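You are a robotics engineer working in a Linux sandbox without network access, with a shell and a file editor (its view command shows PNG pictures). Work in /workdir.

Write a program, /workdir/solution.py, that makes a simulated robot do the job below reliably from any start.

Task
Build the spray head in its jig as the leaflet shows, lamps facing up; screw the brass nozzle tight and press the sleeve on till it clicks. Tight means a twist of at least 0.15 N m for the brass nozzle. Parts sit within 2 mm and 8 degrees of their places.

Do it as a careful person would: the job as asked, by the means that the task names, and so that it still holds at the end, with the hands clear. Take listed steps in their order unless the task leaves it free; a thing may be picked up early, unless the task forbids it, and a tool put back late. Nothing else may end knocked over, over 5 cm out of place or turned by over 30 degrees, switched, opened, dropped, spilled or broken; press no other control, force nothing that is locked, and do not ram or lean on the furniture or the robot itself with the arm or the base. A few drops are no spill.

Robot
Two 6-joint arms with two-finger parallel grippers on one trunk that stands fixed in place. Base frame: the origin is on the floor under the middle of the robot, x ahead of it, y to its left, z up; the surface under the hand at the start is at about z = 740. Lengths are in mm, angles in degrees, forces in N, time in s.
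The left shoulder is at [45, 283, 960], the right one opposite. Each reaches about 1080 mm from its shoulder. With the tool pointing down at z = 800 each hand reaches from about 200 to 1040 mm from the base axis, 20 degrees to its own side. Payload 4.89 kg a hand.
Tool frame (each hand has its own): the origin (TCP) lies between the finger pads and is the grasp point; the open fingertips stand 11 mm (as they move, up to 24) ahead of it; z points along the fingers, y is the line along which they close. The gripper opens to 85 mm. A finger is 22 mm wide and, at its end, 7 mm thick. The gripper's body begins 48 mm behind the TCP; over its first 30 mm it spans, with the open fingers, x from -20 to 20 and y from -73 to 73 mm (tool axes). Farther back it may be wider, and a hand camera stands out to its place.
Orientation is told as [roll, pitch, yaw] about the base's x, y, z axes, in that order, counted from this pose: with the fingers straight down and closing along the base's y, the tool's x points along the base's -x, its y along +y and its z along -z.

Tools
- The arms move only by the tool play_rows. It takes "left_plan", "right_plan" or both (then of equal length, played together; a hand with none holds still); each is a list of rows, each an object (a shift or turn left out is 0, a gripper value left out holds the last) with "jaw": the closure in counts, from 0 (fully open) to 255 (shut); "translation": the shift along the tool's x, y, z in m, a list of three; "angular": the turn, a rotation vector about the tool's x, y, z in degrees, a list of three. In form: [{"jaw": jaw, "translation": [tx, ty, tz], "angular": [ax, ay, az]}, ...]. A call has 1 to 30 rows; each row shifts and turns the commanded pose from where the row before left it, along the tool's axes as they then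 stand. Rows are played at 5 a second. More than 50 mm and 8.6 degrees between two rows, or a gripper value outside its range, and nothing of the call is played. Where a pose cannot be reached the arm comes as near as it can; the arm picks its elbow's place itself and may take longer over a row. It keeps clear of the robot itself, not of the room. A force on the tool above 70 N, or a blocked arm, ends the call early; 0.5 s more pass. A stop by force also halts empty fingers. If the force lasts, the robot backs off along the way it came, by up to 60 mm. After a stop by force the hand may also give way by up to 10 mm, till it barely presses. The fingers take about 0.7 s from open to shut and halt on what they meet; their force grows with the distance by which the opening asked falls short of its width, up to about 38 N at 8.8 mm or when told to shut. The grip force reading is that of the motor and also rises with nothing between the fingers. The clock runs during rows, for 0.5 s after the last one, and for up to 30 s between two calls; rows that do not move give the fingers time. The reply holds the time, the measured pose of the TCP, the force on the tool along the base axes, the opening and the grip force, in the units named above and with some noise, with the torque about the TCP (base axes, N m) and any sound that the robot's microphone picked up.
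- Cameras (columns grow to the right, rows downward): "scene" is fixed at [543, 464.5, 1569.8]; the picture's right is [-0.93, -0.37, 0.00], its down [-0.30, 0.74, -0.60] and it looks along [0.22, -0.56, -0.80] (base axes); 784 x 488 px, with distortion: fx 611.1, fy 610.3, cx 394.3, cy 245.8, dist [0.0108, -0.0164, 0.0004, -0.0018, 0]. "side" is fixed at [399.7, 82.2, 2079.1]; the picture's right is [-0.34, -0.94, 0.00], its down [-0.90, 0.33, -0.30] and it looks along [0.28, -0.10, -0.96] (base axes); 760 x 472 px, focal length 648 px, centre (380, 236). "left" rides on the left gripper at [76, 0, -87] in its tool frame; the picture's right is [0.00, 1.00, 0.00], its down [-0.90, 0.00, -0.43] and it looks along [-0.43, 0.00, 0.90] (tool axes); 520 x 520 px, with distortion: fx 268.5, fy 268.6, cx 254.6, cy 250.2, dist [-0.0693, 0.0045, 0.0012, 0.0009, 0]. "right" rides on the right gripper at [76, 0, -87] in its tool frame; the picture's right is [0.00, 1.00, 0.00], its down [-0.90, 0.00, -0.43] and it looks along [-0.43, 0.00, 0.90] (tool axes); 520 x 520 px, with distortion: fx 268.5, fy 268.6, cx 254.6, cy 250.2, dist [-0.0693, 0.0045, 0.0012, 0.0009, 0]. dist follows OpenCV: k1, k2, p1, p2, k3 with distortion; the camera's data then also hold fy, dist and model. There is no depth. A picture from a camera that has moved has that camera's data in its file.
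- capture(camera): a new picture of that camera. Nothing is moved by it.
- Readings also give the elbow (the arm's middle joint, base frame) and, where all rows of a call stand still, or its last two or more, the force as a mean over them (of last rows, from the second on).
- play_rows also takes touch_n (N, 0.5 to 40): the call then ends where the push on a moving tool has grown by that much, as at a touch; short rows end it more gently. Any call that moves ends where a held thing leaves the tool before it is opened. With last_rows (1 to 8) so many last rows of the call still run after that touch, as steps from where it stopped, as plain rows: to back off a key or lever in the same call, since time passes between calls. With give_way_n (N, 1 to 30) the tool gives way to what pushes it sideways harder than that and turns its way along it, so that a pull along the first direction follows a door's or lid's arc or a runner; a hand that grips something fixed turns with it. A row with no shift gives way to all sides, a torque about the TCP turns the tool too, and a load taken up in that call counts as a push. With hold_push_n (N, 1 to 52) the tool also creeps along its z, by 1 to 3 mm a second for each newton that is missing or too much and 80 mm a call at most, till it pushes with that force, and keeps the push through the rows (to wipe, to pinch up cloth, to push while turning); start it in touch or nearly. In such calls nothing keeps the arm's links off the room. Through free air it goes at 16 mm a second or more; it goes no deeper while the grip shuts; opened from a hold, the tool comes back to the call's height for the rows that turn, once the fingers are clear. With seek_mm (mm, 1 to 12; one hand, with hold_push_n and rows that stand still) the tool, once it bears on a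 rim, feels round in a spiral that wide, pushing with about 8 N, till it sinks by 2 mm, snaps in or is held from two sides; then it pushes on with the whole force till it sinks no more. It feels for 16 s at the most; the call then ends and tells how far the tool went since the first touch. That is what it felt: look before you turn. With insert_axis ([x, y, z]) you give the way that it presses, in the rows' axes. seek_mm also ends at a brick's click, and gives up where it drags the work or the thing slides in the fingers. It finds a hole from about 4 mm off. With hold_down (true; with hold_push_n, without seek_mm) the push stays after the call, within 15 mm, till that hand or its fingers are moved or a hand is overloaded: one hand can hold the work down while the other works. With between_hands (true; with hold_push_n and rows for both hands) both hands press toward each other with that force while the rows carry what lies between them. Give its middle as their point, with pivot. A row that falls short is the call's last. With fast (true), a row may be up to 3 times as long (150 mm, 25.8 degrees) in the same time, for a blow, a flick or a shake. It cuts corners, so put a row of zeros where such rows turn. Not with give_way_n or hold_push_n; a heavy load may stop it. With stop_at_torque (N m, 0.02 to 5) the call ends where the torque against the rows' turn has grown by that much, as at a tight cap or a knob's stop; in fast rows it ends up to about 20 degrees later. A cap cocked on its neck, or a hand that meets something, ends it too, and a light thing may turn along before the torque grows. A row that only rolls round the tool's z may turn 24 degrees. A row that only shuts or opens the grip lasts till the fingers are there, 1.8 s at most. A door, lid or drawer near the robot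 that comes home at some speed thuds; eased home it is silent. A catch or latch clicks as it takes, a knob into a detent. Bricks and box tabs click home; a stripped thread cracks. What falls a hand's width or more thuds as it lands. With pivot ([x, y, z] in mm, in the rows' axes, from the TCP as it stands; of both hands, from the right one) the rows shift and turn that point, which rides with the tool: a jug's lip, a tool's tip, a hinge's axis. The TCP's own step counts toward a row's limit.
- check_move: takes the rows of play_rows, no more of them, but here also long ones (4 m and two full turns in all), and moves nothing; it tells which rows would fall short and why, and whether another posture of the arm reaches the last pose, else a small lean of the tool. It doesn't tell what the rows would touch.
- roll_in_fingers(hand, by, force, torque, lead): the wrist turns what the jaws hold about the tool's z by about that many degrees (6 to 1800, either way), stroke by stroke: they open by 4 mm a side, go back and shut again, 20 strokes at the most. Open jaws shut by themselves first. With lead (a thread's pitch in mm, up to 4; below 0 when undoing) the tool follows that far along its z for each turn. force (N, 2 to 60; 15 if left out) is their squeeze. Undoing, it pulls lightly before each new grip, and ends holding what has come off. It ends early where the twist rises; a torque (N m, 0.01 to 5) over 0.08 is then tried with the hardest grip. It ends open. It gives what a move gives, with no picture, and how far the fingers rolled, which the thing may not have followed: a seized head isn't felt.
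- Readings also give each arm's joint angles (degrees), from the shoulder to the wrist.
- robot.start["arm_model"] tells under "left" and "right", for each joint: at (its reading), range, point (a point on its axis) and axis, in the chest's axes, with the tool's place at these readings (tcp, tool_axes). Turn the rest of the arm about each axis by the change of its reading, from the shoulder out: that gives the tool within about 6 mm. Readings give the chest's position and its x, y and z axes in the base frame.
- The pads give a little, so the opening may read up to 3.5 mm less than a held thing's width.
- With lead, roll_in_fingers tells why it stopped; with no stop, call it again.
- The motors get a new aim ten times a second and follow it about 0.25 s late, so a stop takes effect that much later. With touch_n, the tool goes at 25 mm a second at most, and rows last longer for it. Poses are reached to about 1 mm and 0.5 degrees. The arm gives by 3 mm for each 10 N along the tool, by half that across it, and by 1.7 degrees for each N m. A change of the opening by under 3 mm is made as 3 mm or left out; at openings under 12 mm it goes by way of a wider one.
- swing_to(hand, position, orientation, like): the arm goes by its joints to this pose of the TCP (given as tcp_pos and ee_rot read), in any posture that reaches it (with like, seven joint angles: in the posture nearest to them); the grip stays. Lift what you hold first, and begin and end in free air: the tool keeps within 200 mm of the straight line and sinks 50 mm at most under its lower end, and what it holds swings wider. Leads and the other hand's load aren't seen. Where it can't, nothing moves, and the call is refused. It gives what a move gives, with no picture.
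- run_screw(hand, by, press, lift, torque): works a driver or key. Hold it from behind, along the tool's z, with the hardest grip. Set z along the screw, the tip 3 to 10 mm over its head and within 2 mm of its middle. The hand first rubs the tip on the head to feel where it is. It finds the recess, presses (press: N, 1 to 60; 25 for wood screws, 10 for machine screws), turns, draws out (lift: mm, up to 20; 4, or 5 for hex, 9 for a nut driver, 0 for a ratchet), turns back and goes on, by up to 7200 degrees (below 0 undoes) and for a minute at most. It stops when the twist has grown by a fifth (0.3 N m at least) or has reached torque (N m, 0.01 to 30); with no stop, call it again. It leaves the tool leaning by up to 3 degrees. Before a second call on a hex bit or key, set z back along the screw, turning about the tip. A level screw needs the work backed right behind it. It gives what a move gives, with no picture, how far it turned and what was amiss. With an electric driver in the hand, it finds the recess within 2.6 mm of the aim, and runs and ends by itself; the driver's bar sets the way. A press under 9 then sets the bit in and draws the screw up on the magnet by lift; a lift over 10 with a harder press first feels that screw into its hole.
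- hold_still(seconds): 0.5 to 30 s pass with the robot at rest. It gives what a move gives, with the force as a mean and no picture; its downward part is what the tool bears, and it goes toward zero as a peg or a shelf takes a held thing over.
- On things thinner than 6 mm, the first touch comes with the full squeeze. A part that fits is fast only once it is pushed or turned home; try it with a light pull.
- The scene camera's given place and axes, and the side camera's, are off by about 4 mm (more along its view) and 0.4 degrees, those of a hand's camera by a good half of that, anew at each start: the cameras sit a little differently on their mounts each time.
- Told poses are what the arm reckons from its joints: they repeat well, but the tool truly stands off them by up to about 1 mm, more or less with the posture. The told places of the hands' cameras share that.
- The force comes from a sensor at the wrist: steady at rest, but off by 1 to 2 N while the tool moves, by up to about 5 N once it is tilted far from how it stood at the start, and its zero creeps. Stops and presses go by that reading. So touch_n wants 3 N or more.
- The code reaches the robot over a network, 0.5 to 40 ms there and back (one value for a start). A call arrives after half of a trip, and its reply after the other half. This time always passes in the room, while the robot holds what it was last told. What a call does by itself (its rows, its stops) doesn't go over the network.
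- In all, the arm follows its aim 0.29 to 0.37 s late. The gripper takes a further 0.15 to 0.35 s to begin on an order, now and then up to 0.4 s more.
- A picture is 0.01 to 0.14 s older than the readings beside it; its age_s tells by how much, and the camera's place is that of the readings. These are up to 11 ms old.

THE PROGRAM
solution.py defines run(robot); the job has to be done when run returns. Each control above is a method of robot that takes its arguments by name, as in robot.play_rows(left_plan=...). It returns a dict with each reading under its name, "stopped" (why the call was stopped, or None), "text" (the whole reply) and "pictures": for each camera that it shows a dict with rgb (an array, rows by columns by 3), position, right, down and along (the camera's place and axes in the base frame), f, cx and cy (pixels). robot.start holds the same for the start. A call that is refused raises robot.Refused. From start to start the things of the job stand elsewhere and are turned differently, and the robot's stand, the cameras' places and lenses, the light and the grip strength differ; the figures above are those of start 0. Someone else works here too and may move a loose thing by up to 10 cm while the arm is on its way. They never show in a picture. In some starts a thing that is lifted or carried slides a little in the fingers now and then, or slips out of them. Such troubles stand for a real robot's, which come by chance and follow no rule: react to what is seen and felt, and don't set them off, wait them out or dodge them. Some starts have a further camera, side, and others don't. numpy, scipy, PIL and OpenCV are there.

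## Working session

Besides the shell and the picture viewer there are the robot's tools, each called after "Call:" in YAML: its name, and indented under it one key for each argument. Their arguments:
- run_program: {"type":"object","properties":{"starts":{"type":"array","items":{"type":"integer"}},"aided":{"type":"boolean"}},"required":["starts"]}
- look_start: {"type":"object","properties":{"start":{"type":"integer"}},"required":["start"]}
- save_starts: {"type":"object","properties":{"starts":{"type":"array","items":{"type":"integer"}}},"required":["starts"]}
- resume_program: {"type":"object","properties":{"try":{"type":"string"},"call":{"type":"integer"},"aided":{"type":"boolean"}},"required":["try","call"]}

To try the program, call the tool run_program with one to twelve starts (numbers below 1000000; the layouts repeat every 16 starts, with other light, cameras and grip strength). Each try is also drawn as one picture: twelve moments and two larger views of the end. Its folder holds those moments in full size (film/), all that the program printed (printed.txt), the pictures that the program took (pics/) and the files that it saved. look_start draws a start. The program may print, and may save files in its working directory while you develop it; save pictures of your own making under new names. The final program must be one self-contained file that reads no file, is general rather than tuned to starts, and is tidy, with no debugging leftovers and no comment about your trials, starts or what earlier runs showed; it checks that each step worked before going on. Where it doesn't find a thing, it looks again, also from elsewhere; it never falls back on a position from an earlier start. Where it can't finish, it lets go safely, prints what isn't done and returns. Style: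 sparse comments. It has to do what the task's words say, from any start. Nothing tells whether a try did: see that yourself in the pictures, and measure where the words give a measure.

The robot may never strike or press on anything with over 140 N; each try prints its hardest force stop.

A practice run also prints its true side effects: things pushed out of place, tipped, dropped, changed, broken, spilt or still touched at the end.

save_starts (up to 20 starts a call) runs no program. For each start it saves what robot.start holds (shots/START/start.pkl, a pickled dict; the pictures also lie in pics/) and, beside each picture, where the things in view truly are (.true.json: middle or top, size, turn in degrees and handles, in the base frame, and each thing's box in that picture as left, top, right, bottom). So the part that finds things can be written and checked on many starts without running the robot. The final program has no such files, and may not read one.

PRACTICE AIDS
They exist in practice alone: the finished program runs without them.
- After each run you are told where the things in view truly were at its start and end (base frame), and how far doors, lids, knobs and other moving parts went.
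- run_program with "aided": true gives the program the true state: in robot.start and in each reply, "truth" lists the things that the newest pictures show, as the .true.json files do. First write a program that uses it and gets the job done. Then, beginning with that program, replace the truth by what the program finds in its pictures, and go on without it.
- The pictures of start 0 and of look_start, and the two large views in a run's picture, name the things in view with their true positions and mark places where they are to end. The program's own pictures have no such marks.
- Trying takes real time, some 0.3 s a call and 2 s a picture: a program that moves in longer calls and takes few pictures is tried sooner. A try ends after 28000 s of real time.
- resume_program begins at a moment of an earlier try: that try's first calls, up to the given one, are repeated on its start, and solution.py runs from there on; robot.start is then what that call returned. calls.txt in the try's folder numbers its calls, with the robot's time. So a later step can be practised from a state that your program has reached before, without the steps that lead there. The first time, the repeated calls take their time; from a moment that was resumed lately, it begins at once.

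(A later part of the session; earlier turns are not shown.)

```bash
cd /workdir; cat src/b_vision.py; cat src/c_parts.py
```

```text
# ---------------------------------------------------------------- pictures

TABLE_COLOUR = np.array([140.0, 107.0, 84.0])


def ramp(x, low, high):
    return np.clip((x - low) / (high - low), 0, 1)


def chroma(image):
    log = np.log(image + 8)
    return log[..., 0] - log[..., 1], log[..., 2] - log[..., 1], image[..., 1]


COLOURS = {
    "red": lambda u, v, g: ramp(u + 0.6 * np.minimum(v, 0.1), 0.28, 0.48),
    "green": lambda u, v, g: ramp(-u, 0.08, 0.26) * ramp(-v, 0.10, 0.24),
    "mint": lambda u, v, g: ramp(-u, 0.05, 0.13) * ramp(-v - 0.6 * u, -0.02, 0.05) * ramp(v, -0.24, -0.16) * ramp(g, 40, 60),
    "gold": lambda u, v, g: ramp(-v - u, 0.14, 0.36) * ramp(u, -0.06, 0.04),
    "blue": lambda u, v, g: ramp(v, 0.14, 0.32),
    "white": lambda u, v, g: ramp(u - v, 0.40, 0.26) * ramp(np.abs(u + v), 0.20, 0.10) * ramp(u - v, -0.16, -0.08) * ramp(g, 55, 85),
    "steel": lambda u, v, g: ramp(u - v, 0.44, 0.32) * ramp(np.abs(u + v), 0.24, 0.14) * ramp(g, 160, 120),
    "dark": lambda u, v, g: ramp(u - v, 0.44, 0.30) * ramp(g, 150, 110),
}


def sample(image, at):
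    flat = at.reshape(-1, 2).astype(np.float32)
    padded = np.pad(flat, ((0, -len(flat) % 1000), (0, 0))).reshape(-1, 1000, 2)
    values = cv2.remap(image, padded, None, cv2.INTER_LINEAR, borderMode=cv2.BORDER_REPLICATE)
    return values.reshape(-1, *image.shape[2:])[:len(flat)].reshape(*at.shape[:-1], *image.shape[2:])


class View:
    """A picture, colour-balanced on the table top, with its camera and the grippers that stand in its way."""

    def __init__(self, picture, camera, blockers=()):
        self.camera, self.blockers = camera, list(blockers)
        self.focal = np.array([picture["f"], picture.get("fy", picture["f"])], float)
        self.centre = np.array([picture["cx"], picture["cy"]], float)
        self.dist = np.array(picture.get("dist", np.zeros(5)), float)
        raw = np.asarray(picture["rgb"], np.float32)
        self.size = np.array(raw.shape[1::-1])
        few = cv2.blur(raw, (5, 5))[::4, ::4]
        u, v, g = chroma(few)
        brown = (u > 0.12) & (u < 0.38) & (v < -0.10) & (v > -0.36) & (g > 45)
        gain = TABLE_COLOUR / np.median(few[brown], axis=0) if brown.sum() > 300 else np.ones(3)
        self.clipped = raw.min(2) > 243
        self.image = (raw * gain).astype(np.float32)
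        self.image[self.clipped] = self.image[self.clipped].mean(1, keepdims=True)
        self.chroma = chroma(cv2.GaussianBlur(self.image, (0, 0), 0.6))
        self.layers = {}

    def layer(self, colour):
        """The picture with a fourth channel: how much each pixel looks like that colour."""
        if colour not in self.layers:
            self.layers[colour] = np.dstack([self.image, COLOURS[colour](*self.chroma)]).astype(np.float32)
        return self.layers[colour]

    def project(self, points):
        q = self.camera.into(points)
        xy = np.clip(q[..., :2] / np.maximum(q[..., 2:], 1e-3), -1.6, 1.6)
        x, y = xy[..., 0], xy[..., 1]
        k1, k2, p1, p2, k3 = self.dist
        r2 = x * x + y * y
        bend = np.stack([2 * p1 * x * y + p2 * (r2 + 2 * x * x), p1 * (r2 + 2 * y * y) + 2 * p2 * x * y], -1)
        return (xy * (1 + r2 * (k1 + r2 * (k2 + r2 * k3)))[..., None] + bend) * self.focal + self.centre

    def on_level(self, pixels, z):
        """Where the rays through these pixels meet the height z."""
        flat = (np.asarray(pixels, float).reshape(-1, 1, 2) - self.centre) / self.focal
        xy = cv2.undistortPoints(flat, np.eye(3), self.dist).reshape(-1, 2)
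        ray = np.c_[xy, np.ones(len(xy))] @ self.camera.R.T
        points = self.camera.p + ray * ((z - self.camera.p[2]) / np.minimum(ray[:, 2], -0.02))[:, None]
        return points.reshape(*np.shape(pixels)[:-1], 3)

    def scale(self, point):
        """Pixels per millimetre at a point."""
        return self.focal[0] / max(self.camera.into(point)[2], 1.0)

    def sees(self, points, others=()):
        pixels = self.project(points)
        seen = ((pixels > 4) & (pixels < self.size - 5)).all(1) & (self.camera.into(points)[:, 2] > 10)
        for shapes, pose in [*self.blockers, *others]:
            local, eye = pose.into(points), pose.into(self.camera.p)
            for shape in shapes:
                seen &= ~shape.hides(local, eye, 0.7)
        return seen


# ---------------------------------------------------------------- fitting shapes to edges

Trace = namedtuple("Trace", "point pixel normal outline colour")
Fit = namedtuple("Fit", "pose score share count")


def trace(shapes, pose, view, others=()):
    """The edges that a thing at this pose would show, with normals that point off the thing."""
    eye = pose.into(view.camera.p)
    e = Edges(*(np.concatenate(c) for c in zip(*(s.edges(eye) for s in shapes))))
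    sight = unit(eye - e.point)
    a, b = (sight * e.face_a).sum(1), (sight * e.face_b).sum(1)
    keep = np.flatnonzero(np.maximum(a, b) > 0)
    for shape in shapes:
        keep = keep[~shape.hides(e.point[keep], eye, -0.18)]
    keep = keep[view.sees(pose.out(e.point[keep]), others)]
    e = Edges(*(c[keep] for c in e))
    pixel = view.project(pose.out(e.point))
    tangent = unit(view.project(pose.out(e.point + 0.1 * e.tangent)) - pixel)
    normal = tangent[:, ::-1] * (1, -1)
    outward = view.project(pose.out(e.point + 0.1 * (e.face_a + e.face_b))) - pixel
    normal *= np.where((normal * outward).sum(1) < 0, -1, 1)[:, None]
    return Trace(e.point, pixel, normal, np.minimum(a, b)[keep] <= 0, e.colour)


def read_across(view, t, pixels):
    values = np.zeros((*pixels.shape[:-1], 4), np.float32)
    for colour in set(t.colour):
        pick = t.colour == colour
        values[pick] = sample(view.layer(colour), pixels[pick])
    return values


def evidence(inner, outer, outline):
    """How much the colours on two sides speak for an edge of the thing between them (0 to 1)."""
    step = norm(inner[..., :3] - outer[..., :3])
    step = step / (step + 14 + 0.1 * np.minimum(inner[..., 1], outer[..., 1]))
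    mine, beyond = inner[..., 3], outer[..., 3]
    return step * np.where(outline, (0.1 + 0.9 * mine) * (1 - 0.55 * beyond), 0.1 + 0.4 * np.maximum(mine, beyond))


def nearest_edges(view, t, window):
    """For each traced point: the offset in pixels to the best edge across it, and that edge's weight."""
    reach = int(2 * window) + 5
    offsets = np.arange(-reach, reach + 1) * 0.5
    v = read_across(view, t, t.pixel[:, None] + t.normal[:, None] * offsets[:, None])
    slope = norm(v[:, 2:, :3] - v[:, :-2, :3])
    slope = (slope[:, :-2] + 2 * slope[:, 1:-1] + slope[:, 2:])[:, 1:-1]
    before, here, after = slope[:, :-2], slope[:, 1:-1], slope[:, 2:]
    offsets = offsets[4:-4]
    weight = evidence(v[:, :-8], v[:, 8:], t.outline[:, None]) * ((here >= before) & (here > after))
    weight *= here / (here + 25)
    best = np.argmax(weight * np.exp(-0.5 * (offsets / (0.7 * window)) ** 2), axis=1)
    before, here, after, weight = (c[np.arange(len(best)), best] for c in (before, here, after, weight))
    fine = np.clip(0.5 * (before - after) / np.minimum(before - 2 * here + after, -1e-6), -0.5, 0.5)
    return offsets[best] + 0.5 * fine, weight


def refine(shapes, pose, views, windows=(5, 3, 2, 1.5), slack=(8, 8, 8, 15, 15, 15), others=(), pivot=None):
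    """Fits the pose to the edges in the views. slack: how far (mm, degrees; base axes) it may plausibly be off."""
    start, slack = pose, np.array(slack, float)
    pivot = np.zeros(3) if pivot is None else pivot
    for window in windows:
        matches = []
        for view in views:
            t = trace(shapes, pose, view, others)
            if len(t.point):
                offset, weight = nearest_edges(view, t, window)
                matches.append((view, t, t.pixel + t.normal * offset[:, None], weight))
        if not matches:
            return Fit(start, 0.0, 0.0, 0)
        weight = np.concatenate([m[3] for m in matches])
        for _ in range(3):
            middle, rows, errors = pose.out(pivot), [], []
            for view, t, goal, _ in matches:
                points = pose.out(t.point)
                pixel = view.project(points)
                slope = np.stack([((view.project(points + 0.1 * e) - pixel) * t.normal).sum(1) * 10 for e in (X, Y, Z)], 1)
                rows.append(np.c_[slope, np.radians(np.cross(points - middle, slope))])
                errors.append(((goal - pixel) * t.normal).sum(1))
            J, error = np.concatenate(rows), np.concatenate(errors)
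            w = 6 * weight / (1 + (error / (0.3 * window)) ** 2)
            drift = np.r_[middle - start.out(pivot), turn_of(pose.R @ start.R.T)]
            step = np.linalg.solve(J.T @ (J * w[:, None]) + np.diag(slack ** -2), J.T @ (w * error) - drift / slack ** 2)
            R = turn(step[3:]) @ pose.R
            pose = Pose(middle + step[:3] - R @ pivot, R)
    outline = np.concatenate([m[1].outline for m in matches])
    support = weight * np.exp(-0.5 * (error / 0.7) ** 2)
    return Fit(pose, float(support.sum() / (outline.sum() + 0.4 * (~outline).sum() + 8)),
               float((support[outline] > 0.06).sum() / max(outline.sum(), 1)), int(outline.sum()))


def best_shift(shapes, pose, views, shifts, others=(), gap=2.0):
    """The shift that lays the thing's outline best on the pictures, and its score."""
    total, count = np.zeros(len(shifts)), 8
    for view in views:
        t = trace(shapes, pose, view, others)
        keep = np.flatnonzero(t.outline)
        t = Trace(*(c[keep[::1 + len(keep) // 70]] for c in t))
        if len(t.point):
            points = pose.out(t.point)
            slope = np.stack([view.project(points + e) - t.pixel for e in (X, Y, Z)], 1)
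            pixels = t.pixel[:, None] + shifts @ slope
            across = gap * t.normal[:, None]
            total += evidence(read_across(view, t, pixels - across), read_across(view, t, pixels + across), True).sum(0)
            count += len(t.point)
    best = int(np.argmax(total))
    return total[best] / count, pose.moved(shifts[best])


def grid(*spans):
    """All shifts within (reach, step, direction) spans."""
    shifts = np.zeros((1, 3))
    for reach, step, direction in spans:
        line = np.arange(-int(reach / step), int(reach / step) + 1)[:, None] * step * np.asarray(direction)
        shifts = (shifts[:, None] + line).reshape(-1, 3)
    return shifts


class Fingertips:
    """The clean outline of the open fingertips, as the hand's own camera sees it."""

    def __init__(self, half=42.65, tip=10.5, width=9.7, thick=8.4):
        rows = []
        for s in (-1, 1):
            for k in np.linspace(0.1, 0.9, 8):
                rows += [((width * (2 * k - 1), s * half, tip), X, -s * Y, Z),
                         ((-width, s * half, tip - 25 * k), Z, -s * Y, -X),
                         ((width, s * (half + thick * k), tip), Y, X, Z),
                         ((width, s * (half + thick), tip - 12 * k), Z, X, s * Y)]
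        self.fixed = Edges(*np.array(rows, float).transpose(1, 0, 2), np.full(len(rows), "dark"))

    def edges(self, eye):
        return self.fixed

    def hides(self, points, eye, margin):
        return np.zeros(len(points), bool)


def calibrate_mount(picture, told):
    """Where the camera sits on the hand, from a picture of its fully open fingers."""
    view, shapes = View(picture, told), [Fingertips()]
    along = unit(Z * 10 - told.p)
    across = grid((7, 0.7, np.cross(Y, along)), (7, 0.7, Y))
    tries = [best_shift(shapes, Pose(along * k), [view], across) for k in np.arange(-12, 12.1, 1.5)]
    fits = [refine(shapes, pose, [view], (3, 2, 1.5, 1.5), (4, 4, 4, 0.15, 0.15, 0.15))
            for _, pose in sorted(tries, key=lambda t: -t[0])[:3]]
    best = max(fits, key=lambda f: f.score)
    return best.pose.inverse() @ told, best


# ---------------------------------------------------------------- the parts

class Part:
    """Its frame has the origin under its lower end and z up its axis, as it is assembled."""

    def __init__(self, name, colour, shapes, length, radius, seat, reversible=False):
        self.name, self.colour, self.shapes = name, colour, shapes
        self.length, self.radius, self.seat, self.reversible = length, radius, seat, reversible
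        self.middle = Z * length / 2

    def placed(self, middle, axis):
        R = swing(Z, axis)
        return Pose(middle - R @ self.middle, R)


FOOT = Box((-11, -11, 0), (11, 11, 14), "white")
TRUNK = Lathe([(0, 14), (18.5, 14), (18.5, 21), (16.2, 21), (16.2, 30.8), (7, 30.8), (7, 56), (4.5, 56),
               (4.5, 34), (0, 34)], "white")
LAMPS = [Box((9.8, -2, 1.7), (13.8, 2, 3.6), "white", 45 * k) for k in range(8)]

BODY = Part("head body", "white", [FOOT, TRUNK], 56, 18.5, 0)
LAMP = Part("lamp ring", "blue", [tube(16, 7.6, 0, 1.7, "blue")], 3.6, 16, 31)
LENS = Part("lens ring", "mint", [tube(16, 7.8, 0, 9, "mint")], 9, 16, 34.6, reversible=True)
STRAINER = Part("strainer", "green", [Lathe([(0, 0), (4, 0), (4, 15), (0, 15)], "steel"),
                                      Lathe([(0, 15), (6, 15), (6, 25), (3, 25), (3, 17), (0, 17)], "green")], 25, 6, 41)
CORE = Part("swirl core", "red", [Lathe([(0, 0), (2.4, 0), (2.4, 6), (6, 6), (6, 15), (3.6, 18), (0, 18)], "red")],
            18, 6, 60)
NOZZLE = Part("brass nozzle", "gold", [Lathe([(7.6, 0), (11.1, 0), (11.1, 37), (2, 42), (0, 42), (0, 35), (7.6, 35)], "gold")],
              42, 11.3, 45)
SLEEVE = Part("head sleeve", "white", [tube(19, 16.6, 0, 52, "white")], 52, 19, 21, reversible=True)
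PARTS = [BODY, LAMP, LENS, STRAINER, CORE, NOZZLE, SLEEVE]


def resting_axes(part):
    """The directions in which a loose part's axis may point, each with the height of its middle."""
    ways = [(Z, part.length / 2)] + ([] if part.reversible else [(-Z, part.length / 2)])
    if part.length > part.radius:
        for yaw in range(0, 180 if part.reversible else 360, 15):
            for rise in (0, 14, -14):
                ways.append((turn(Z * yaw) @ turn(Y * -rise) @ X, part.radius + (3 if rise else 0)))
    return ways


def locate(part, views, near, reach=12.0, others=()):
    """The pose of a loose part that lies within reach of a point."""
    step = 1.6 / np.mean([v.scale(near) for v in views])
    step = max(step, reach / 9)
    gap = max(2.0, 0.8 * step * views[0].scale(near))
    floors = (0, 4, 8, 12, 18) if part.length < part.radius else (0, 8)
    shifts = np.concatenate([grid((reach, step, X), (reach, step, Y)) + Z * f for f in floors])
    shapes = part.shapes[-1:] if part is BODY else part.shapes
    tries = [best_shift(shapes, part.placed(at_height(near, TABLE + h), axis), views, shifts, others, gap)
             for axis, h in resting_axes(part)]
    tries.sort(key=lambda t: -t[0])
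    picked = []
    for _, pose in tries:
        if len(picked) < 5 and all(angle(pose.axis, p.axis) > 25 for p in picked):
            picked.append(pose)
    fits = [refine(shapes, pose, views, (6, 4, 3, 2, 1.5), others=others, pivot=part.middle) for pose in picked]
    return sorted(fits, key=lambda f: -f.score)
```

```bash
cd /workdir; cat dev/off.py; cat dev/lib0.py; cat dev/mont.py; cat solution.py | head -80
```

```text
import pickle, json, glob, sys, os, time
import numpy as np
np.set_printoptions(suppress=True, precision=2, linewidth=200)
for _f in sorted(glob.glob('/workdir/src/*.py')): exec(compile(open(_f).read(), _f, 'exec'))
def rpyR(a): return Rotation.from_euler('xyz', a, degrees=True).as_matrix() @ TOOL_DOWN
def told(p):
    R = np.array([p['right'], p['down'], p['along']], float).T
    return Pose(p['position'], Rotation.from_matrix(R).as_matrix())
def loadpic(f):
    p = json.load(open(f.replace('.png', '.json'))); p['rgb'] = cv2.imread(f)[:, :, ::-1].copy(); return p
def draw(view, items, scale=5, pad=14, size=None, others=()):
    ts = [trace(s, p, view, others) for s, p in items]
    allp = np.concatenate([t.pixel for t in ts] + [view.project(items[0][1].p[None])])
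    lo = np.floor(allp.min(0) - pad).astype(int); hi = np.ceil(allp.max(0) + pad).astype(int)
    if size:
        side = int((hi - lo).max()); mid = (lo + hi) // 2; lo = mid - side // 2; hi = lo + side; scale = size / side
    img = cv2.copyMakeBorder(np.clip(view.image, 0, 255).astype(np.uint8), 600, 600, 600, 600, cv2.BORDER_CONSTANT)
    lo = np.clip(lo, -590, 1000); hi = np.clip(hi, lo + 5, 1110)
    im = cv2.resize(img[lo[1] + 600:hi[1] + 600, lo[0] + 600:hi[0] + 600], (size, size) if size else None, fx=scale, fy=scale, interpolation=cv2.INTER_CUBIC)
    for t in ts:
        for q, o in zip(t.pixel, t.outline):
            q = (q - lo + 0.5) * scale - 0.5
            cv2.circle(im, (int(q[0] * 16), int(q[1] * 16)), 20, (255, 0, 255) if o else (0, 255, 255), -1, cv2.LINE_AA, 4)
    return im
def sheet(ims, cols, out='/tmp/b.png', labels=None):
    w = max(i.shape[1] for i in ims); h = max(i.shape[0] for i in ims)
    W = np.zeros((h * ((len(ims) + cols - 1) // cols), w * cols, 3), np.uint8)
    for k, im in enumerate(ims):
        y, x = k // cols * h, k % cols * w
        W[y:y + im.shape[0], x:x + im.shape[1]] = im
        if labels: cv2.putText(W, str(labels[k]), (x + 2, y + 12), 0, 0.42, (255, 255, 0), 1, cv2.LINE_AA)
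    cv2.imwrite(out, W[:, :, ::-1])
def fit_dims(build, dims, groups, sig, iters=(4,3,2,1.5,1.5), verbose=True):
    """groups: list of [pose, views, slack, prior_pose or None]; refines dims jointly with poses"""
    dims = np.array(dims, float); d0 = dims.copy(); sig = np.array(sig, float); n = len(dims)
    for window in iters:
        sh = build(*dims); shd = [build(*(dims + 0.04 * e)) for e in np.eye(n)]
        H = np.diag(sig ** -2.0); b = -(dims - d0) / sig ** 2; back = []; errs = []
        for g in groups:
            pose, views, slack, prior = g; slack = np.array(slack, float)
            Js, es, ws = [], [], []
            for v in views:
                t = trace(sh, pose, v)
                if not len(t.point): continue
                off, w = nearest_edges(v, t, window)
                pts = pose.out(t.point)
                sl = np.stack([((v.project(pts + 0.1 * e) - t.pixel) * t.normal).sum(1) * 10 for e in (X, Y, Z)], 1)
                eye = pose.into(v.camera.p); cols = []
                a0 = np.concatenate([s.edges(eye).point for s in sh])
                idx = np.argmin(norm(t.point[:, None] - a0[None]), 1)
                for s2 in shd:
                    a1 = np.concatenate([s.edges(eye).point for s in s2])
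                    q = a1[idx] if len(a1) == len(a0) else t.point
                    cols.append(((v.project(pose.out(q)) - t.pixel) * t.normal).sum(1) / 0.04)
                Js.append(np.c_[sl, np.radians(np.cross(pts - pose.p, sl)), np.array(cols).T]); es.append(off); ws.append(6 * w / (1 + (off / (0.35 * window)) ** 2))
            J = np.concatenate(Js); e = np.concatenate(es); w = np.concatenate(ws)
            A = J.T @ (J * w[:, None]); r = J.T @ (w * e); errs.append(np.sqrt((w * e * e).sum() / w.sum()))
            A[:6, :6] += np.diag(slack ** -2.0)
            if prior is not None: r[:6] -= np.r_[pose.p - prior.p, turn_of(pose.R @ prior.R.T)] / slack ** 2
            Ai = np.linalg.inv(A[:6, :6])
            H += A[6:, 6:] - A[6:, :6] @ Ai @ A[:6, 6:]; b += r[6:] - A[6:, :6] @ Ai @ r[:6]
            back.append((Ai, A[:6, 6:], r[:6]))
        dd = np.linalg.solve(H, b); dims += dd
        for g, (Ai, B, r) in zip(groups, back):
            s = Ai @ (r - B @ dd); g[0] = Pose(g[0].p + s[:3], turn(s[3:]) @ g[0].R)
    if verbose: print('dims', dims, '+-', np.sqrt(np.diag(np.linalg.inv(H))), 'rms', np.mean(errs).round(2))
    return dims
_m = {}
def oldview(f, start=0):
    h = 'left' if 'left' in f else 'right'
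    if (start, h) not in _m:
        s = pickle.load(open(f'/workdir/shots/{start}/start.pkl', 'rb')); p = s['pictures'][h]
        t = Pose(s[h + '_tcp_pos'], rpyR(s[h + '_ee_rot'])).inverse() @ told(p)
        _m[start, h] = t, calibrate_mount(p, t)[0]
    t, m = _m[start, h]; p = loadpic(f); tool = told(p) @ t.inverse()
    v = View(p, tool @ m, [(gripper(85.3), tool)]); v.tool = tool
    return v
def bundle(objs, views, mount, mslack=(4,4,4,.4,.4,.4), iters=(4,3,2,1.5,1.5), vslack=None):
    """objs: [shapes, pose, slack, view idx]; views have .tool"""
    m0 = mount; n = len(objs); nv = len(views); off = np.zeros((nv, 3))
    for window in iters:
        N = 6 * n + 6 + 3 * nv; H = np.zeros((N, N)); b = np.zeros(N); es = []
        for i, v in enumerate(views): v.camera = (v.tool @ mount).moved(off[i])
        for k, (sh, pose, slack, idx) in enumerate(objs):
            H[6*k:6*k+6, 6*k:6*k+6] += np.diag(np.array(slack, float) ** -2)
            for i in idx:
                v = views[i]; t = trace(sh, pose, v)
                if not len(t.point): continue
                o, w = nearest_edges(v, t, window); w = 6 * w / (1 + (o / (0.35 * window)) ** 2)
                pts = pose.out(t.point)
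                sl = np.stack([((v.project(pts + 0.1 * e) - t.pixel) * t.normal).sum(1) * 10 for e in (X, Y, Z)], 1)
                J = np.zeros((len(o), N)); J[:, 6*k:6*k+6] = np.c_[sl, np.radians(np.cross(pts - pose.p, sl))]
                J[:, 6*n:6*n+6] = -np.c_[sl @ v.tool.R, np.radians(np.cross(pts - v.camera.p, sl)) @ v.tool.R]
                J[:, 6*n+6+3*i:6*n+9+3*i] = -sl
                H += J.T @ (J * w[:, None]); b += J.T @ (w * o); es.append(np.sqrt((w*o*o).sum() / w.sum()))
        s2 = np.array(mslack, float) ** -2
        H[6*n:6*n+6, 6*n:6*n+6] += np.diag(s2); b[6*n:6*n+6] -= s2 * np.r_[mount.p - m0.p, turn_of(mount.R @ m0.R.T)]
        vs = (vslack or 1e-3) ** -2
        H[6*n+6:, 6*n+6:] += np.eye(3 * nv) * vs; b[6*n+6:] -= vs * off.ravel()
        s = np.linalg.solve(H, b)
        for k, o in enumerate(objs): o[1] = Pose(o[1].p + s[6*k:6*k+3], turn(s[6*k+3:6*k+6]) @ o[1].R)
        mount = Pose(mount.p + s[6*n:6*n+3], turn(s[6*n+3:6*n+6]) @ mount.R); off += s[6*n+6:].reshape(-1, 3)
    for i, v in enumerate(views): v.camera = (v.tool @ mount).moved(off[i])
    print('mount', mount.p, 'd', mount.p - m0.p, turn_of(mount.R @ m0.R.T), '+-', np.sqrt(np.diag(np.linalg.inv(H)))[6*n:6*n+6], 'rms', np.mean(es).round(2))
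    return mount, off
import time
import numpy as np
import cv2
from scipy.spatial.transform import Rotation as Rot

R0 = np.diag([-1.0, 1.0, -1.0])
def rot(rpy):
    return Rot.from_euler('xyz', rpy, degrees=True).as_matrix() @ R0
def rpy(R):
    return Rot.from_matrix(R @ R0).as_euler('xyz', degrees=True)
def unit(v):
    v = np.asarray(v, float); return v / np.linalg.norm(v)

class Arm:
    def __init__(s, w, name):
        s.w, s.name = w, name
    @property
    def p(s): return np.array(s.w.last[s.name + '_tcp_pos'], float)
    @property
    def R(s): return rot(s.w.last[s.name + '_ee_rot'])
    def rows(s, p, R, p0=None, R0_=None, step=45.0, turn=8.0, jaw=None):
        p0 = s.p if p0 is None else p0
        Ra = s.R if R0_ is None else R0_
        p = np.asarray(p, float)
        rv = Rot.from_matrix(Ra.T @ R).as_rotvec()
        n = int(max(1, np.ceil(np.linalg.norm(p - p0) / step), np.ceil(np.degrees(np.linalg.norm(rv)) / turn)))
        out = []
        for i in range(n):
            Ri = Ra @ Rot.from_rotvec(rv * i / n).as_matrix()
            r = dict(translation=list(map(float, Ri.T @ (p - p0) / n / 1000)), angular=list(map(float, np.degrees(rv) / n)))
            if jaw is not None: r['jaw'] = jaw
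            out.append(r)
        return out
    def play(s, rows, **kw):
        for i in range(0, len(rows), 30):
            t = time.time()
            r = s.w.robot.play_rows(**{s.name + '_plan': rows[i:i + 30]}, **kw)
            s.w.last = r
            if r['stopped']:
                print('stopped', r['stopped']); break
        return r
    def go(s, p, R=None, step=45.0, jaw=None, **kw):
        R = s.R if R is None else R
        r = s.play(s.rows(p, R, step=step, jaw=jaw), **kw)
        print(s.name, 'go', np.round(p, 1), np.round(rpy(R), 1), '->', s.p, r[s.name + '_ee_rot'], 'F', r[s.name + '_contact_force'], 'open', r[s.name + '_opening'], r[s.name+'_grip_force'], 'pics', list(r.get('pictures', {})))
        return r
    def jaw(s, j, n=1):
        r = s.play([dict(jaw=j)] * n)
        print(s.name, 'jaw', j, r[s.name + '_opening'], r[s.name + '_grip_force'], r[s.name + '_contact_force'])
        return r
    def snap(s):
        r = s.w.robot.capture(camera=s.name)
        return r['pictures'][s.name]

class World:
    def __init__(s, robot):
        s.robot = robot; s.last = robot.start
        s.L = Arm(s, 'left'); s.R = Arm(s, 'right')

CAM = np.array([76.0, 0, -87]); ALONG = unit([-0.43, 0, 0.903])
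def view_pose(target, dist, R):
    return np.asarray(target, float) - R @ (CAM + ALONG * dist)
import sys
from PIL import Image, ImageDraw
# usage: mont.py out cols scale [crop=l,t,r,b] [rot=180] files...
out, cols, scale = sys.argv[1], int(sys.argv[2]), float(sys.argv[3])
args = sys.argv[4:]; crop=None; rot=0
while '=' in args[0]:
    k,v=args.pop(0).split('=')
    if k=='crop': crop=tuple(map(int,v.split(',')))
    if k=='rot': rot=int(v)
ims=[]
for f in args:
    im=Image.open(f).convert('RGB')
    if crop: im=im.crop(crop)
    if rot: im=im.rotate(rot)
    im=im.resize((int(im.width*scale),int(im.height*scale)),Image.LANCZOS)
    ImageDraw.Draw(im).text((3,3),'/'.join(f.split('/')[-3::2]),fill=(255,255,0))
    ims.append(im)
w=max(i.width for i in ims);h=max(i.height for i in ims)
W=Image.new('RGB',(w*cols,h*((len(ims)+cols-1)//cols)))
for k,im in enumerate(ims): W.paste(im,((k%cols)*w,(k//cols)*h))
W.save(out)
import time
import numpy as np
import cv2
from scipy.spatial.transform import Rotation as Rot

R0 = np.diag([-1.0, 1.0, -1.0])
def rot(rpy):
    return Rot.from_euler('xyz', rpy, degrees=True).as_matrix() @ R0
def rpy(R):
    return Rot.from_matrix(R @ R0).as_euler('xyz', degrees=True)
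def unit(v):
    v = np.asarray(v, float); return v / np.linalg.norm(v)

class Arm:
    def __init__(s, w, name):
        s.w, s.name = w, name
    @property
    def p(s): return np.array(s.w.last[s.name + '_tcp_pos'], float)
    @property
    def R(s): return rot(s.w.last[s.name + '_ee_rot'])
    def rows(s, p, R, p0=None, R0_=None, step=45.0, turn=8.0, jaw=None):
        p0 = s.p if p0 is None else p0
        Ra = s.R if R0_ is None else R0_
        p = np.asarray(p, float)
        rv = Rot.from_matrix(Ra.T @ R).as_rotvec()
        n = int(max(1, np.ceil(np.linalg.norm(p - p0) / step), np.ceil(np.degrees(np.linalg.norm(rv)) / turn)))
        out = []
        for i in range(n):
            Ri = Ra @ Rot.from_rotvec(rv * i / n).as_matrix()
            r = dict(translation=list(map(float, Ri.T @ (p - p0) / n / 1000)), angular=list(map(float, np.degrees(rv) / n)))
            if jaw is not None: r['jaw'] = jaw
            out.append(r)
        return out
    def play(s, rows, **kw):
        for i in range(0, len(rows), 30):
            t = time.time()
            r = s.w.robot.play_rows(**{s.name + '_plan': rows[i:i + 30]}, **kw)
            s.w.last = r
            if r['stopped']:
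                print('stopped', r['stopped']); break
        return r
    def go(s, p, R=None, step=45.0, jaw=None, **kw):
        R = s.R if R is None else R
        r = s.play(s.rows(p, R, step=step, jaw=jaw), **kw)
        print(s.name, 'go', np.round(p, 1), np.round(rpy(R), 1), '->', s.p, r[s.name + '_ee_rot'], 'F', r[s.name + '_contact_force'], 'open', r[s.name + '_opening'], r[s.name+'_grip_force'], 'pics', list(r.get('pictures', {})))
        return r
    def jaw(s, j, n=1):
        r = s.play([dict(jaw=j)] * n)
        print(s.name, 'jaw', j, r[s.name + '_opening'], r[s.name + '_grip_force'], r[s.name + '_contact_force'])
        return r
    def snap(s):
        r = s.w.robot.capture(camera=s.name)
        return r['pictures'][s.name]

class World:
    def __init__(s, robot):
        s.robot = robot; s.last = robot.start
        s.L = Arm(s, 'left'); s.R = Arm(s, 'right')

CAM = np.array([76.0, 0, -87]); ALONG = unit([-0.43, 0, 0.903])
def view_pose(target, dist, R):
    return np.asarray(target, float) - R @ (CAM + ALONG * dist)
def run(robot):
    np.set_printoptions(suppress=True, precision=2)
    w = World(robot); L, R = w.L, w.R
    D = rot([0,0,0])
    L.go([600, 300, 900], D)
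    p0=L.p
    c=np.zeros(3)
    for d in [(0,.3,0)]*12+[(0,-.3,0)]*6+[(0,0,.5)]*6+[(0,0,2),(0,0,-2)]*3+[(0,0,20),(0,0,-20)]*2:
        c+=d
        r=L.play([dict(translation=[x/1000 for x in d])]); print('Q',c, (L.p-p0)*[-1,1,-1], r['left_ee_rot'])
    L.go([450, 450, 1040], D)
    def low(A,t,yaw,z,back=10,pitch=-40):
        Rv = rot([0,pitch,yaw]); t=np.array(t,float)
        d = Rot.from_euler('z',yaw,degrees=True).apply([1,0,0])
        p = t - d*back; p[2]=z
        A.go(p+[0,0,90],Rv); A.go(p,Rv); A.snap(); A.go(p+[0,0,90],Rv)
    s=[630,-372,759]
    R.go([630,-372,950],D)
```

View /workdir/start0/pics/000_scene.png

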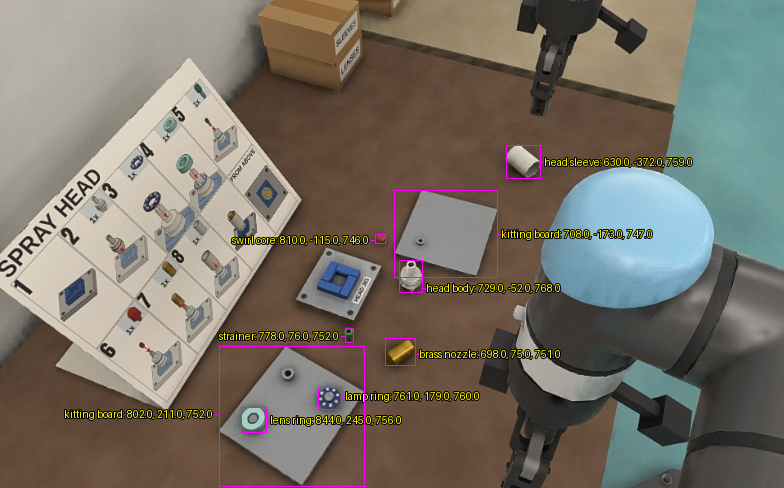

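```bash
cd /workdir; ls runs/002_start0/pics runs/004_start0/pics | head -80; cat shots/0/pics/000_left.true.json | head -60; python3 -c "
import pickle
s=pickle.load(open('shots/0/start.pkl','rb'))
print(s.keys()); print(s['arm_model']['left']); print(s['text'])"
```

```text
runs/002_start0/pics:
000_left.json
000_left.png
000_right.json
000_right.png
000_scene.json
000_scene.png
000_side.json
000_side.png
003_left.json
003_left.png
006_left.json
006_left.png
008_left.json
008_left.png
009_scene.json
009_scene.png
011_left.json
011_left.png
013_left.json
013_left.png
015_left.json
015_left.png
018_left.json
018_left.png
020_left.json
020_left.png
022_left.json
022_left.png
024_left.json
024_left.png

runs/004_start0/pics:
000_left.json
000_left.png
000_right.json
000_right.png
000_scene.json
000_scene.png
000_side.json
000_side.png
046_right.json
046_right.png
051_right.json
051_right.png
057_right.json
057_right.png
063_right.json
063_right.png
067_right.json
067_right.png
070_right.json
070_right.png
072_right.json
072_right.png
076_left.json
076_left.png
080_left.json
080_left.png
082_left.json
082_left.png
089_right.json
089_right.png
{"time_s": 0.0, "things": [{"name": "head body", "centre": [729.0, -52.0, 768.0], "size": [36.0, 36.0, 56.0], "yaw": 79.0, "tilt": 0, "foot_top_z": [740.0, 796.0], "box": [73, 299, 102, 329]}, {"name": "lamp ring", "centre": [761.0, 179.0, 760.0], "size": [32.0, 32.0, 4.0], "yaw": -99.0, "tilt": 0, "foot_top_z": [758.0, 762.0], "box": [212, 320, 229, 335]}, {"name": "lens ring", "centre": [844.0, 245.0, 756.0], "size": [32.0, 32.0, 9.0], "yaw": -99.0, "tilt": 0, "foot_top_z": [752.0, 761.0], "box": [249, 352, 266, 368]}, {"name": "strainer", "centre": [778.0, 76.0, 752.0], "size": [12.0, 12.0, 25.0], "yaw": 70.0, "tilt": 0, "foot_top_z":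 [740.0, 765.0], "box": [160, 326, 170, 339]}, {"name": "swirl core", "centre": [810.0, -115.0, 746.0], "size": [12.0, 12.0, 18.0], "yaw": 82.0, "tilt": 90, "foot_top_z": [738.0, 754.0], "box": [70, 335, 78, 344]}, {"name": "brass nozzle", "centre": [698.0, 75.0, 751.0], "size": [23.0, 23.0, 42.0], "yaw": 128.0, "tilt": 90, "foot_top_z": [740.0, 763.0], "box": [145, 284, 171, 306]}, {"name": "head sleeve", "centre": [630.0, -372.0, 759.0], "size": [38.0, 38.0, 52.0], "yaw": -121.0, "tilt": 90, "foot_top_z": [733.0, 785.0]}, {"name": "kitting board", "centre": [708.0, -173.0, 747.0], "size": [150.0, 140.0, 14.0], "yaw": -87.0, "tilt": 0, "foot_top_z": [740.0, 753.0], "box": [-24, 259, 77, 329]}, {"name": "kitting board", "centre": [802.0, 211.0, 752.0], "size": [150.0, 140.0, 25.0], "yaw": -99.0, "tilt": 0, "foot_top_z": [740.0, 765.0], "box": [197, 304, 287, 370]}]}dict_keys(['stopped', 'text', 't', 'left_tcp_pos', 'left_ee_rot', 'left_contact_force', 'left_wrist_torque', 'left_opening', 'left_grip_force', 'left_joint angles', 'left_elbow', 'right_tcp_pos', 'right_ee_rot', 'right_contact_force', 'right_wrist_torque', 'right_opening', 'right_grip_force', 'right_joint angles', 'right_elbow', 'chest position', 'chest axes', 'pictures', 'arm_model'])
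{'at': [6.32, -1.7, 0.0, 106.85, 105.17, 89.95, 6.15], 'range': [[-170.0, 170.0], [-95.0, 112.0], [0.0, 0.0], [2.0, 164.0], [-66.0, 273.0], [-170.0, 170.0], [-175.0, 175.0]], 'point': [[60.0, 420.0, 0.0], [44.8, 282.8, 0.0], [44.8, 282.8, 0.0], [46.7, 414.4, 424.8], [422.8, 372.8, 322.4], [408.8, 246.6, 322.4], [508.2, 235.5, 222.4]], 'axis': [[0.0, 0.0, -1.0], [0.11, 0.9939, 0.0], [0.0, 0.0, 0.0], [0.11, 0.9939, 0.0], [-0.11, -0.9939, 0.0], [0.9939, -0.11, 0.0004], [-0.0003, 0.0009, 1.0]], 'slides': [False, False, False, False, False, False, False], 'tcp': [508.3, 235.4, 80.3], 'tool_axes': [[-1.0, 0.0029, -0.0003], [0.0029, 1.0, -0.0009], [0.0003, -0.0009, -1.0]]}
t: 0.0
left_tcp_pos: [508.2, 235.2, 1040.4]
left_ee_rot: [-0.1, 0.0, -0.2]
left_contact_force: [0.0, 0.0, 0.0]
left_wrist_torque: [0.0, 0.0, 0.0]
left_opening: 85.3
left_grip_force: 0.0
left_joint angles: [6.3, -1.7, 0.0, 106.9, 105.2, 90.0, 6.2]
left_elbow: [46.9, 413.8, 1385.0]
right_tcp_pos: [606.5, -232.9, 1038.0]
right_ee_rot: [0.0, 0.0, 0.0]
right_contact_force: [0.0, 0.0, 0.0]
right_wrist_torque: [0.0, 0.0, 0.0]
right_opening: 85.3
right_grip_force: 0.1
right_joint angles: [5.5, 11.1, 0.0, 93.2, 104.3, 90.0, 5.5]
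right_elbow: [141.1, -405.2, 1377.0]
chest position: [0.2, -0.0, 959.9]
chest axes: [[1.0, -0.0002, 0.0], [0.0002, 1.0, 0.0], [0.0, 0.0, 1.0]]
```

```bash
cd /workdir; python3 -c "
import pickle, numpy as np
for k in range(16):
    s=pickle.load(open(f'shots/{k}/start.pkl','rb'))
    print(k, s['chest position'], s['chest axes'][0], s['arm_model']['left']['point'][0], s['arm_model']['right']['point'][0], s['left_tcp_pos'], s['left_ee_rot'], s['right_tcp_pos'], s['right_ee_rot'], list(s['pictures']))
print(s['arm_model']['right']); print(s['right_joint angles'])
"; cat runs/004_start0/printed.txt | tail -30; head -20 runs/004_start0/calls.txt
```

```text
0 [0.2, -0.0, 959.9] [1.0, -0.0002, 0.0] [60.0, 420.0, 0.0] [60.0, -420.0, 0.0] [508.2, 235.2, 1040.4] [-0.1, 0.0, -0.2] [606.5, -232.9, 1038.0] [0.0, 0.0, 0.0] ['scene', 'right', 'left', 'side']
1 [0.1, 0.1, 960.0] [1.0, -0.0002, 0.0] [60.0, 420.0, 0.0] [60.0, -420.0, 0.0] [587.3, 449.9, 985.7] [0.2, -0.1, 0.0] [544.3, -132.9, 1087.2] [0.1, -0.1, -0.1] ['scene', 'right', 'left', 'side']
2 [0.1, 0.1, 959.9] [1.0, -0.0002, 0.0] [60.0, 420.0, 0.0] [60.0, -420.0, 0.0] [640.5, 392.4, 1076.4] [-0.1, 0.0, 0.1] [541.1, -148.2, 998.6] [0.1, 0.0, -0.1] ['scene', 'right', 'left', 'side']
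3 [0.0, 0.1, 960.0] [1.0, -0.0002, 0.0] [60.0, 420.0, 0.0] [60.0, -420.0, 0.0] [584.3, 256.8, 1022.4] [0.0, 0.0, 0.0] [590.2, -185.3, 1019.1] [-0.1, -0.2, 0.0] ['scene', 'right', 'left', 'side']
4 [0.1, -0.2, 959.9] [1.0, -0.0002, 0.0] [60.0, 420.0, 0.0] [60.0, -420.0, 0.0] [640.5, 329.2, 1062.3] [0.0, -0.1, 0.0] [617.6, -151.1, 1084.5] [0.1, 0.0, -0.1] ['scene', 'right', 'left', 'side']
5 [0.0, -0.1, 960.1] [1.0, -0.0002, 0.0] [60.0, 420.0, 0.0] [60.0, -420.0, 0.0] [625.2, 348.1, 1087.2] [0.0, 0.0, 0.0] [537.8, -156.1, 999.2] [0.0, 0.0, -0.1] ['scene', 'right', 'left', 'side']
6 [-0.0, -0.1, 959.9] [1.0, 0.0, 0.0] [60.0, 420.0, 0.0] [60.0, -420.0, 0.0] [584.4, 152.1, 1044.6] [0.0, 0.0, 0.0] [532.5, -292.9, 1026.6] [0.0, 0.1, 0.0] ['scene', 'right', 'left', 'side']
7 [0.0, -0.1, 959.8] [1.0, 0.0, 0.0] [60.0, 420.0, 0.0] [60.0, -420.0, 0.0] [498.8, 341.0, 1083.2] [-0.1, 0.1, 0.1] [559.9, -27.4, 996.9] [0.0, 0.0, 0.0] ['scene', 'right', 'left', 'side']
8 [-0.1, 0.0, 960.1] [1.0, -0.0002, 0.0] [60.0, 420.0, 0.0] [60.0, -420.0, 0.0] [711.1, 383.9, 989.6] [0.0, 0.0, 0.0] [580.9, -168.0, 1022.4] [0.0, 0.0, 0.0] ['scene', 'right', 'left', 'side']
9 [-0.0, 0.1, 960.1] [1.0, -0.0002, 0.0] [60.0, 420.0, 0.0] [60.0, -420.0, 0.0] [690.5, 353.8, 1036.0] [0.0, 0.0, -0.1] [539.1, -264.1, 1023.7] [0.0, 0.0, 0.0] ['scene', 'right', 'left', 'side']
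10 [-0.1, -0.0, 960.1] [1.0, -0.0002, 0.0] [60.0, 420.0, 0.0] [60.0, -420.0, 0.0] [523.0, 202.8, 1015.9] [0.0, 0.0, 0.0] [667.0, -382.9, 1063.2] [-0.1, 0.0, 0.0] ['scene', 'right', 'left', 'side']
11 [0.1, -0.2, 959.9] [1.0, -0.0002, 0.0] [60.0, 420.0, 0.0] [60.0, -420.0, 0.0] [629.4, 211.7, 1046.6] [0.0, 0.0, 0.0] [551.0, -232.3, 1080.7] [0.0, 0.1, 0.0] ['scene', 'right', 'left', 'side']
12 [0.1, -0.1, 960.1] [1.0, -0.0002, 0.0] [60.0, 420.0, 0.0] [60.0, -420.0, 0.0] [650.2, 219.2, 1081.9] [0.0, 0.2, 0.1] [489.3, -273.9, 1071.9] [0.0, 0.0, 0.0] ['scene', 'right', 'left', 'side']
13 [0.0, 0.2, 960.0] [1.0, -0.0002, 0.0] [60.0, 420.0, 0.0] [60.0, -420.0, 0.0] [579.6, 337.1, 1017.3] [0.0, -0.1, 0.0] [547.7, -123.1, 1029.7] [0.0, -0.1, 0.0] ['scene', 'right', 'left', 'side']
14 [-0.2, -0.1, 960.0] [1.0, -0.0002, 0.0] [60.0, 420.0, 0.0] [60.0, -420.0, 0.0] [643.0, 147.1, 1054.9] [0.0, 0.0, 0.0] [553.2, -314.8, 986.5] [0.0, 0.0, 0.0] ['scene', 'right', 'left', 'side']
15 [0.1, -0.1, 960.0] [1.0, 0.0, 0.0] [60.0, 420.0, 0.0] [60.0, -420.0, 0.0] [461.1, 408.4, 1056.2] [0.0, 0.0, 0.0] [559.0, -36.2, 991.0] [0.0, 0.1, 0.0] ['scene', 'right', 'left', 'side']
{'at': [25.25, 19.84, 0.0, 89.01, 108.82, 89.94, 25.23], 'range': [[-170.0, 170.0], [-95.0, 112.0], [0.0, 0.0], [2.0, 164.0], [-66.0, 273.0], [-170.0, 170.0], [-175.0, 175.0]], 'point': [[60.0, -420.0, 0.0], [1.1, -295.2, 0.0], [1.1, -295.2, 0.0], [187.5, -352.1, 399.8], [523.0, -193.9, 273.1], [468.8, -79.0, 273.1], [559.2, -36.3, 173.0]], 'axis': [[0.0, 0.0, 1.0], [-0.4266, 0.9044, 0.0], [0.0, 0.0, 0.0], [-0.4266, 0.9044, 0.0], [0.4266, -0.9044, 0.0], [-0.9044, -0.4266, 0.0006], [-0.0011, 0.0007, -1.0]], 'slides': [False, False, False, False, False, False, False], 'tcp': [559.0, -36.2, 31.0], 'tool_axes': [[-1.0, -0.0003, 0.0011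], [-0.0003, 1.0, 0.0007], [-0.0011, 0.0007, -1.0]]}
[25.3, 19.8, 0.0, 89.0, 108.8, 89.9, 25.2]
right go [ 621.4 -366.8  895. ] [  0. -40. -31.] -> [ 621.4 -367.4  894.3] [0.1, -39.6, -31.2] F [-1.4, 0.5, -0.4] open 85.3 0.1 pics []
right go [ 624.8 -380.6  895. ] [  0. -40.  59.] -> [ 625.  -380.1  895.7] [-0.3, -39.8, 59.6] F [-1.5, 0.2, 0.8] open 85.3 0.1 pics []
right go [ 624.8 -380.6  805. ] [  0. -40.  59.] -> [ 625.1 -380.4  804.3] [-0.1, -39.8, 59.0] F [-0.7, -0.1, 0.6] open 85.3 0.1 pics []
right go [ 624.8 -380.6  895. ] [  0. -40.  59.] -> [ 624.8 -381.6  895.3] [0.4, -40.1, 58.5] F [-0.9, 0.0, 0.5] open 85.3 0.0 pics []
right go [ 630 -372  950] [0. 0. 0.] -> [ 629.3 -371.9  950. ] [-0.2, -0.4, -0.1] F [-0.9, 0.1, 0.6] open 85.3 0.1 pics []
right go [ 635.2 -363.4  895. ] [   0.  -40. -121.] -> [ 635.4 -363.3  894.9] [0.0, -40.0, -120.8] F [-0.1, 0.2, 0.5] open 85.3 0.1 pics []
right go [ 635.2 -363.4  805. ] [   0.  -40. -121.] -> [ 634.8 -363.1  804.8] [0.0, -40.0, -120.9] F [0.1, -0.4, 0.8] open 85.3 0.0 pics []
right go [ 635.2 -363.4  895. ] [   0.  -40. -121.] -> [ 635.2 -364.4  895.7] [0.0, -39.7, -120.9] F [-0.1, 0.6, 0.6] open 85.3 0.1 pics []
right go [ 700 -200  950] [0. 0. 0.] -> [ 701.  -199.9  949.4] [0.0, 0.1, -0.2] F [-0.3, 0.1, -0.2] open 85.3 0.1 pics []
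right go [ 808.6 -124.9  880. ] [  0. -30.  82.] -> [ 808.6 -125.2  879.3] [0.1, -29.9, 81.8] F [-1.1, -0.2, 0.5] open 85.3 0.0 pics []
right go [ 808.6 -124.9  790. ] [  0. -30.  82.] -> [ 808.6 -124.9  789.8] [0.1, -30.0, 82.3] F [-0.4, -0.2, 1.2] open 85.3 0.1 pics []
right go [ 808.6 -124.9  880. ] [  0. -30.  82.] -> [ 808.1 -125.1  879.5] [-0.2, -30.0, 81.8] F [-0.6, 0.0, 0.5] open 85.3 0.0 pics []
right go [830   0 850] [0. 0. 0.] -> [829.9   0.8 850.2] [0.0, 0.1, -0.1] F [-0.8, -0.2, 0.5] open 85.3 0.0 pics []
right go [830   0 850] [  0.   0. -80.] -> [830.4  -0.3 850. ] [-0.1, 0.1, -79.9] F [-0.8, 0.4, -0.2] open 85.3 0.1 pics []
right go [830   0 850] [ 0.  0. 80.] -> [830.4  -0.4 850.5] [0.1, 0.0, 80.2] F [-0.5, -0.1, -0.1] open 85.3 0.0 pics []
right go [ 600 -300 1000] [0. 0. 0.] -> [ 597.5 -299.4  998.7] [0.2, -0.4, -0.3] F [-0.4, 0.1, -0.2] open 85.3 0.1 pics []
left go [844 245 850] [0. 0. 0.] -> [843.5 245.3 852.1] [-0.1, -0.1, -0.2] F [0.8, 0.3, 0.2] open 52.4 0.1 pics []
left go [844 245 776] [0. 0. 0.] -> [844.6 244.6 775.9] [-0.1, -0.1, -0.2] F [0.0, -0.5, 0.7] open 52.4 0.0 pics []
left jaw 255 31.3 37.7 [0.5, -0.5, 0.2]
left go [844 245 900] [0. 0. 0.] -> [843.8 244.2 899.4] [0.2, 0.3, -0.3] F [-0.1, -0.7, -0.8] open 31.3 37.2 pics []
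left go [ 600  100 1000] [0. 0. 0.] -> [599.9  99.7 998.6] [0.2, -0.1, 0.2] F [1.1, -0.9, 0.8] open 31.3 38.1 pics []
left go [600  20 950] [-70.   0.   0.] -> [600.4  19.4 951.5] [-70.1, -0.1, 0.2] F [3.6, -3.2, 2.2] open 30.9 37.8 pics []
right go [ 600 -150  990] [  0. -55.  90.] -> [ 600.  -150.4  989.8] [-0.1, -55.0, 90.0] F [-1.3, -0.1, 1.4] open 85.3 0.1 pics []
right go [600 -50 965] [  0. -55.  90.] -> [599.8 -49.5 963.9] [0.3, -54.9, 89.7] F [-1.4, -1.1, 2.0] open 85.3 0.2 pics []
right go [ 600 -300 1000] [0. 0. 0.] -> [ 600.2 -300.6 1000.3] [0.0, -0.4, 0.0] F [-0.4, 0.3, 0.5] open 85.3 0.0 pics []
left go [700 200 950] [0. 0. 0.] -> [700.4 199.7 949.5] [0.0, 0.0, -0.2] F [0.1, -0.6, 0.7] open 30.9 38.1 pics []
left go [844 245 800] [0. 0. 0.] -> [844.3 244.7 800.4] [0.0, -0.2, -0.2] F [-0.1, -0.2, 1.4] open 30.9 37.9 pics []
left go [844 245 777] [0. 0. 0.] -> [843.8 245.6 775.6] [-0.1, 0.0, 0.3] F [0.8, -1.6, 0.0] open 30.9 37.8 pics []
left jaw 100 52.0 0.0 [0.3, -0.5, 0.3]
left go [844 245 900] [0. 0. 0.] -> [844.2 245.6 899.2] [0.2, 0.3, -0.2] F [0.4, -0.5, 0.4] open 52.0 0.0 pics []
1 1.5 s play_rows
2 2.3 s play_rows
3 3.1 s play_rows
4 4.0 s play_rows
5 4.8 s play_rows
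6 5.6 s play_rows
7 6.5 s play_rows
8 7.3 s play_rows
9 8.1 s play_rows
10 8.9 s play_rows
11 9.8 s play_rows
12 10.6 s play_rows
13 11.4 s play_rows
14 12.2 s play_rows
15 13.1 s play_rows
16 13.9 s play_rows
17 14.7 s play_rows
18 15.5 s play_rows
19 16.4 s play_rows
20 17.2 s play_rows
```

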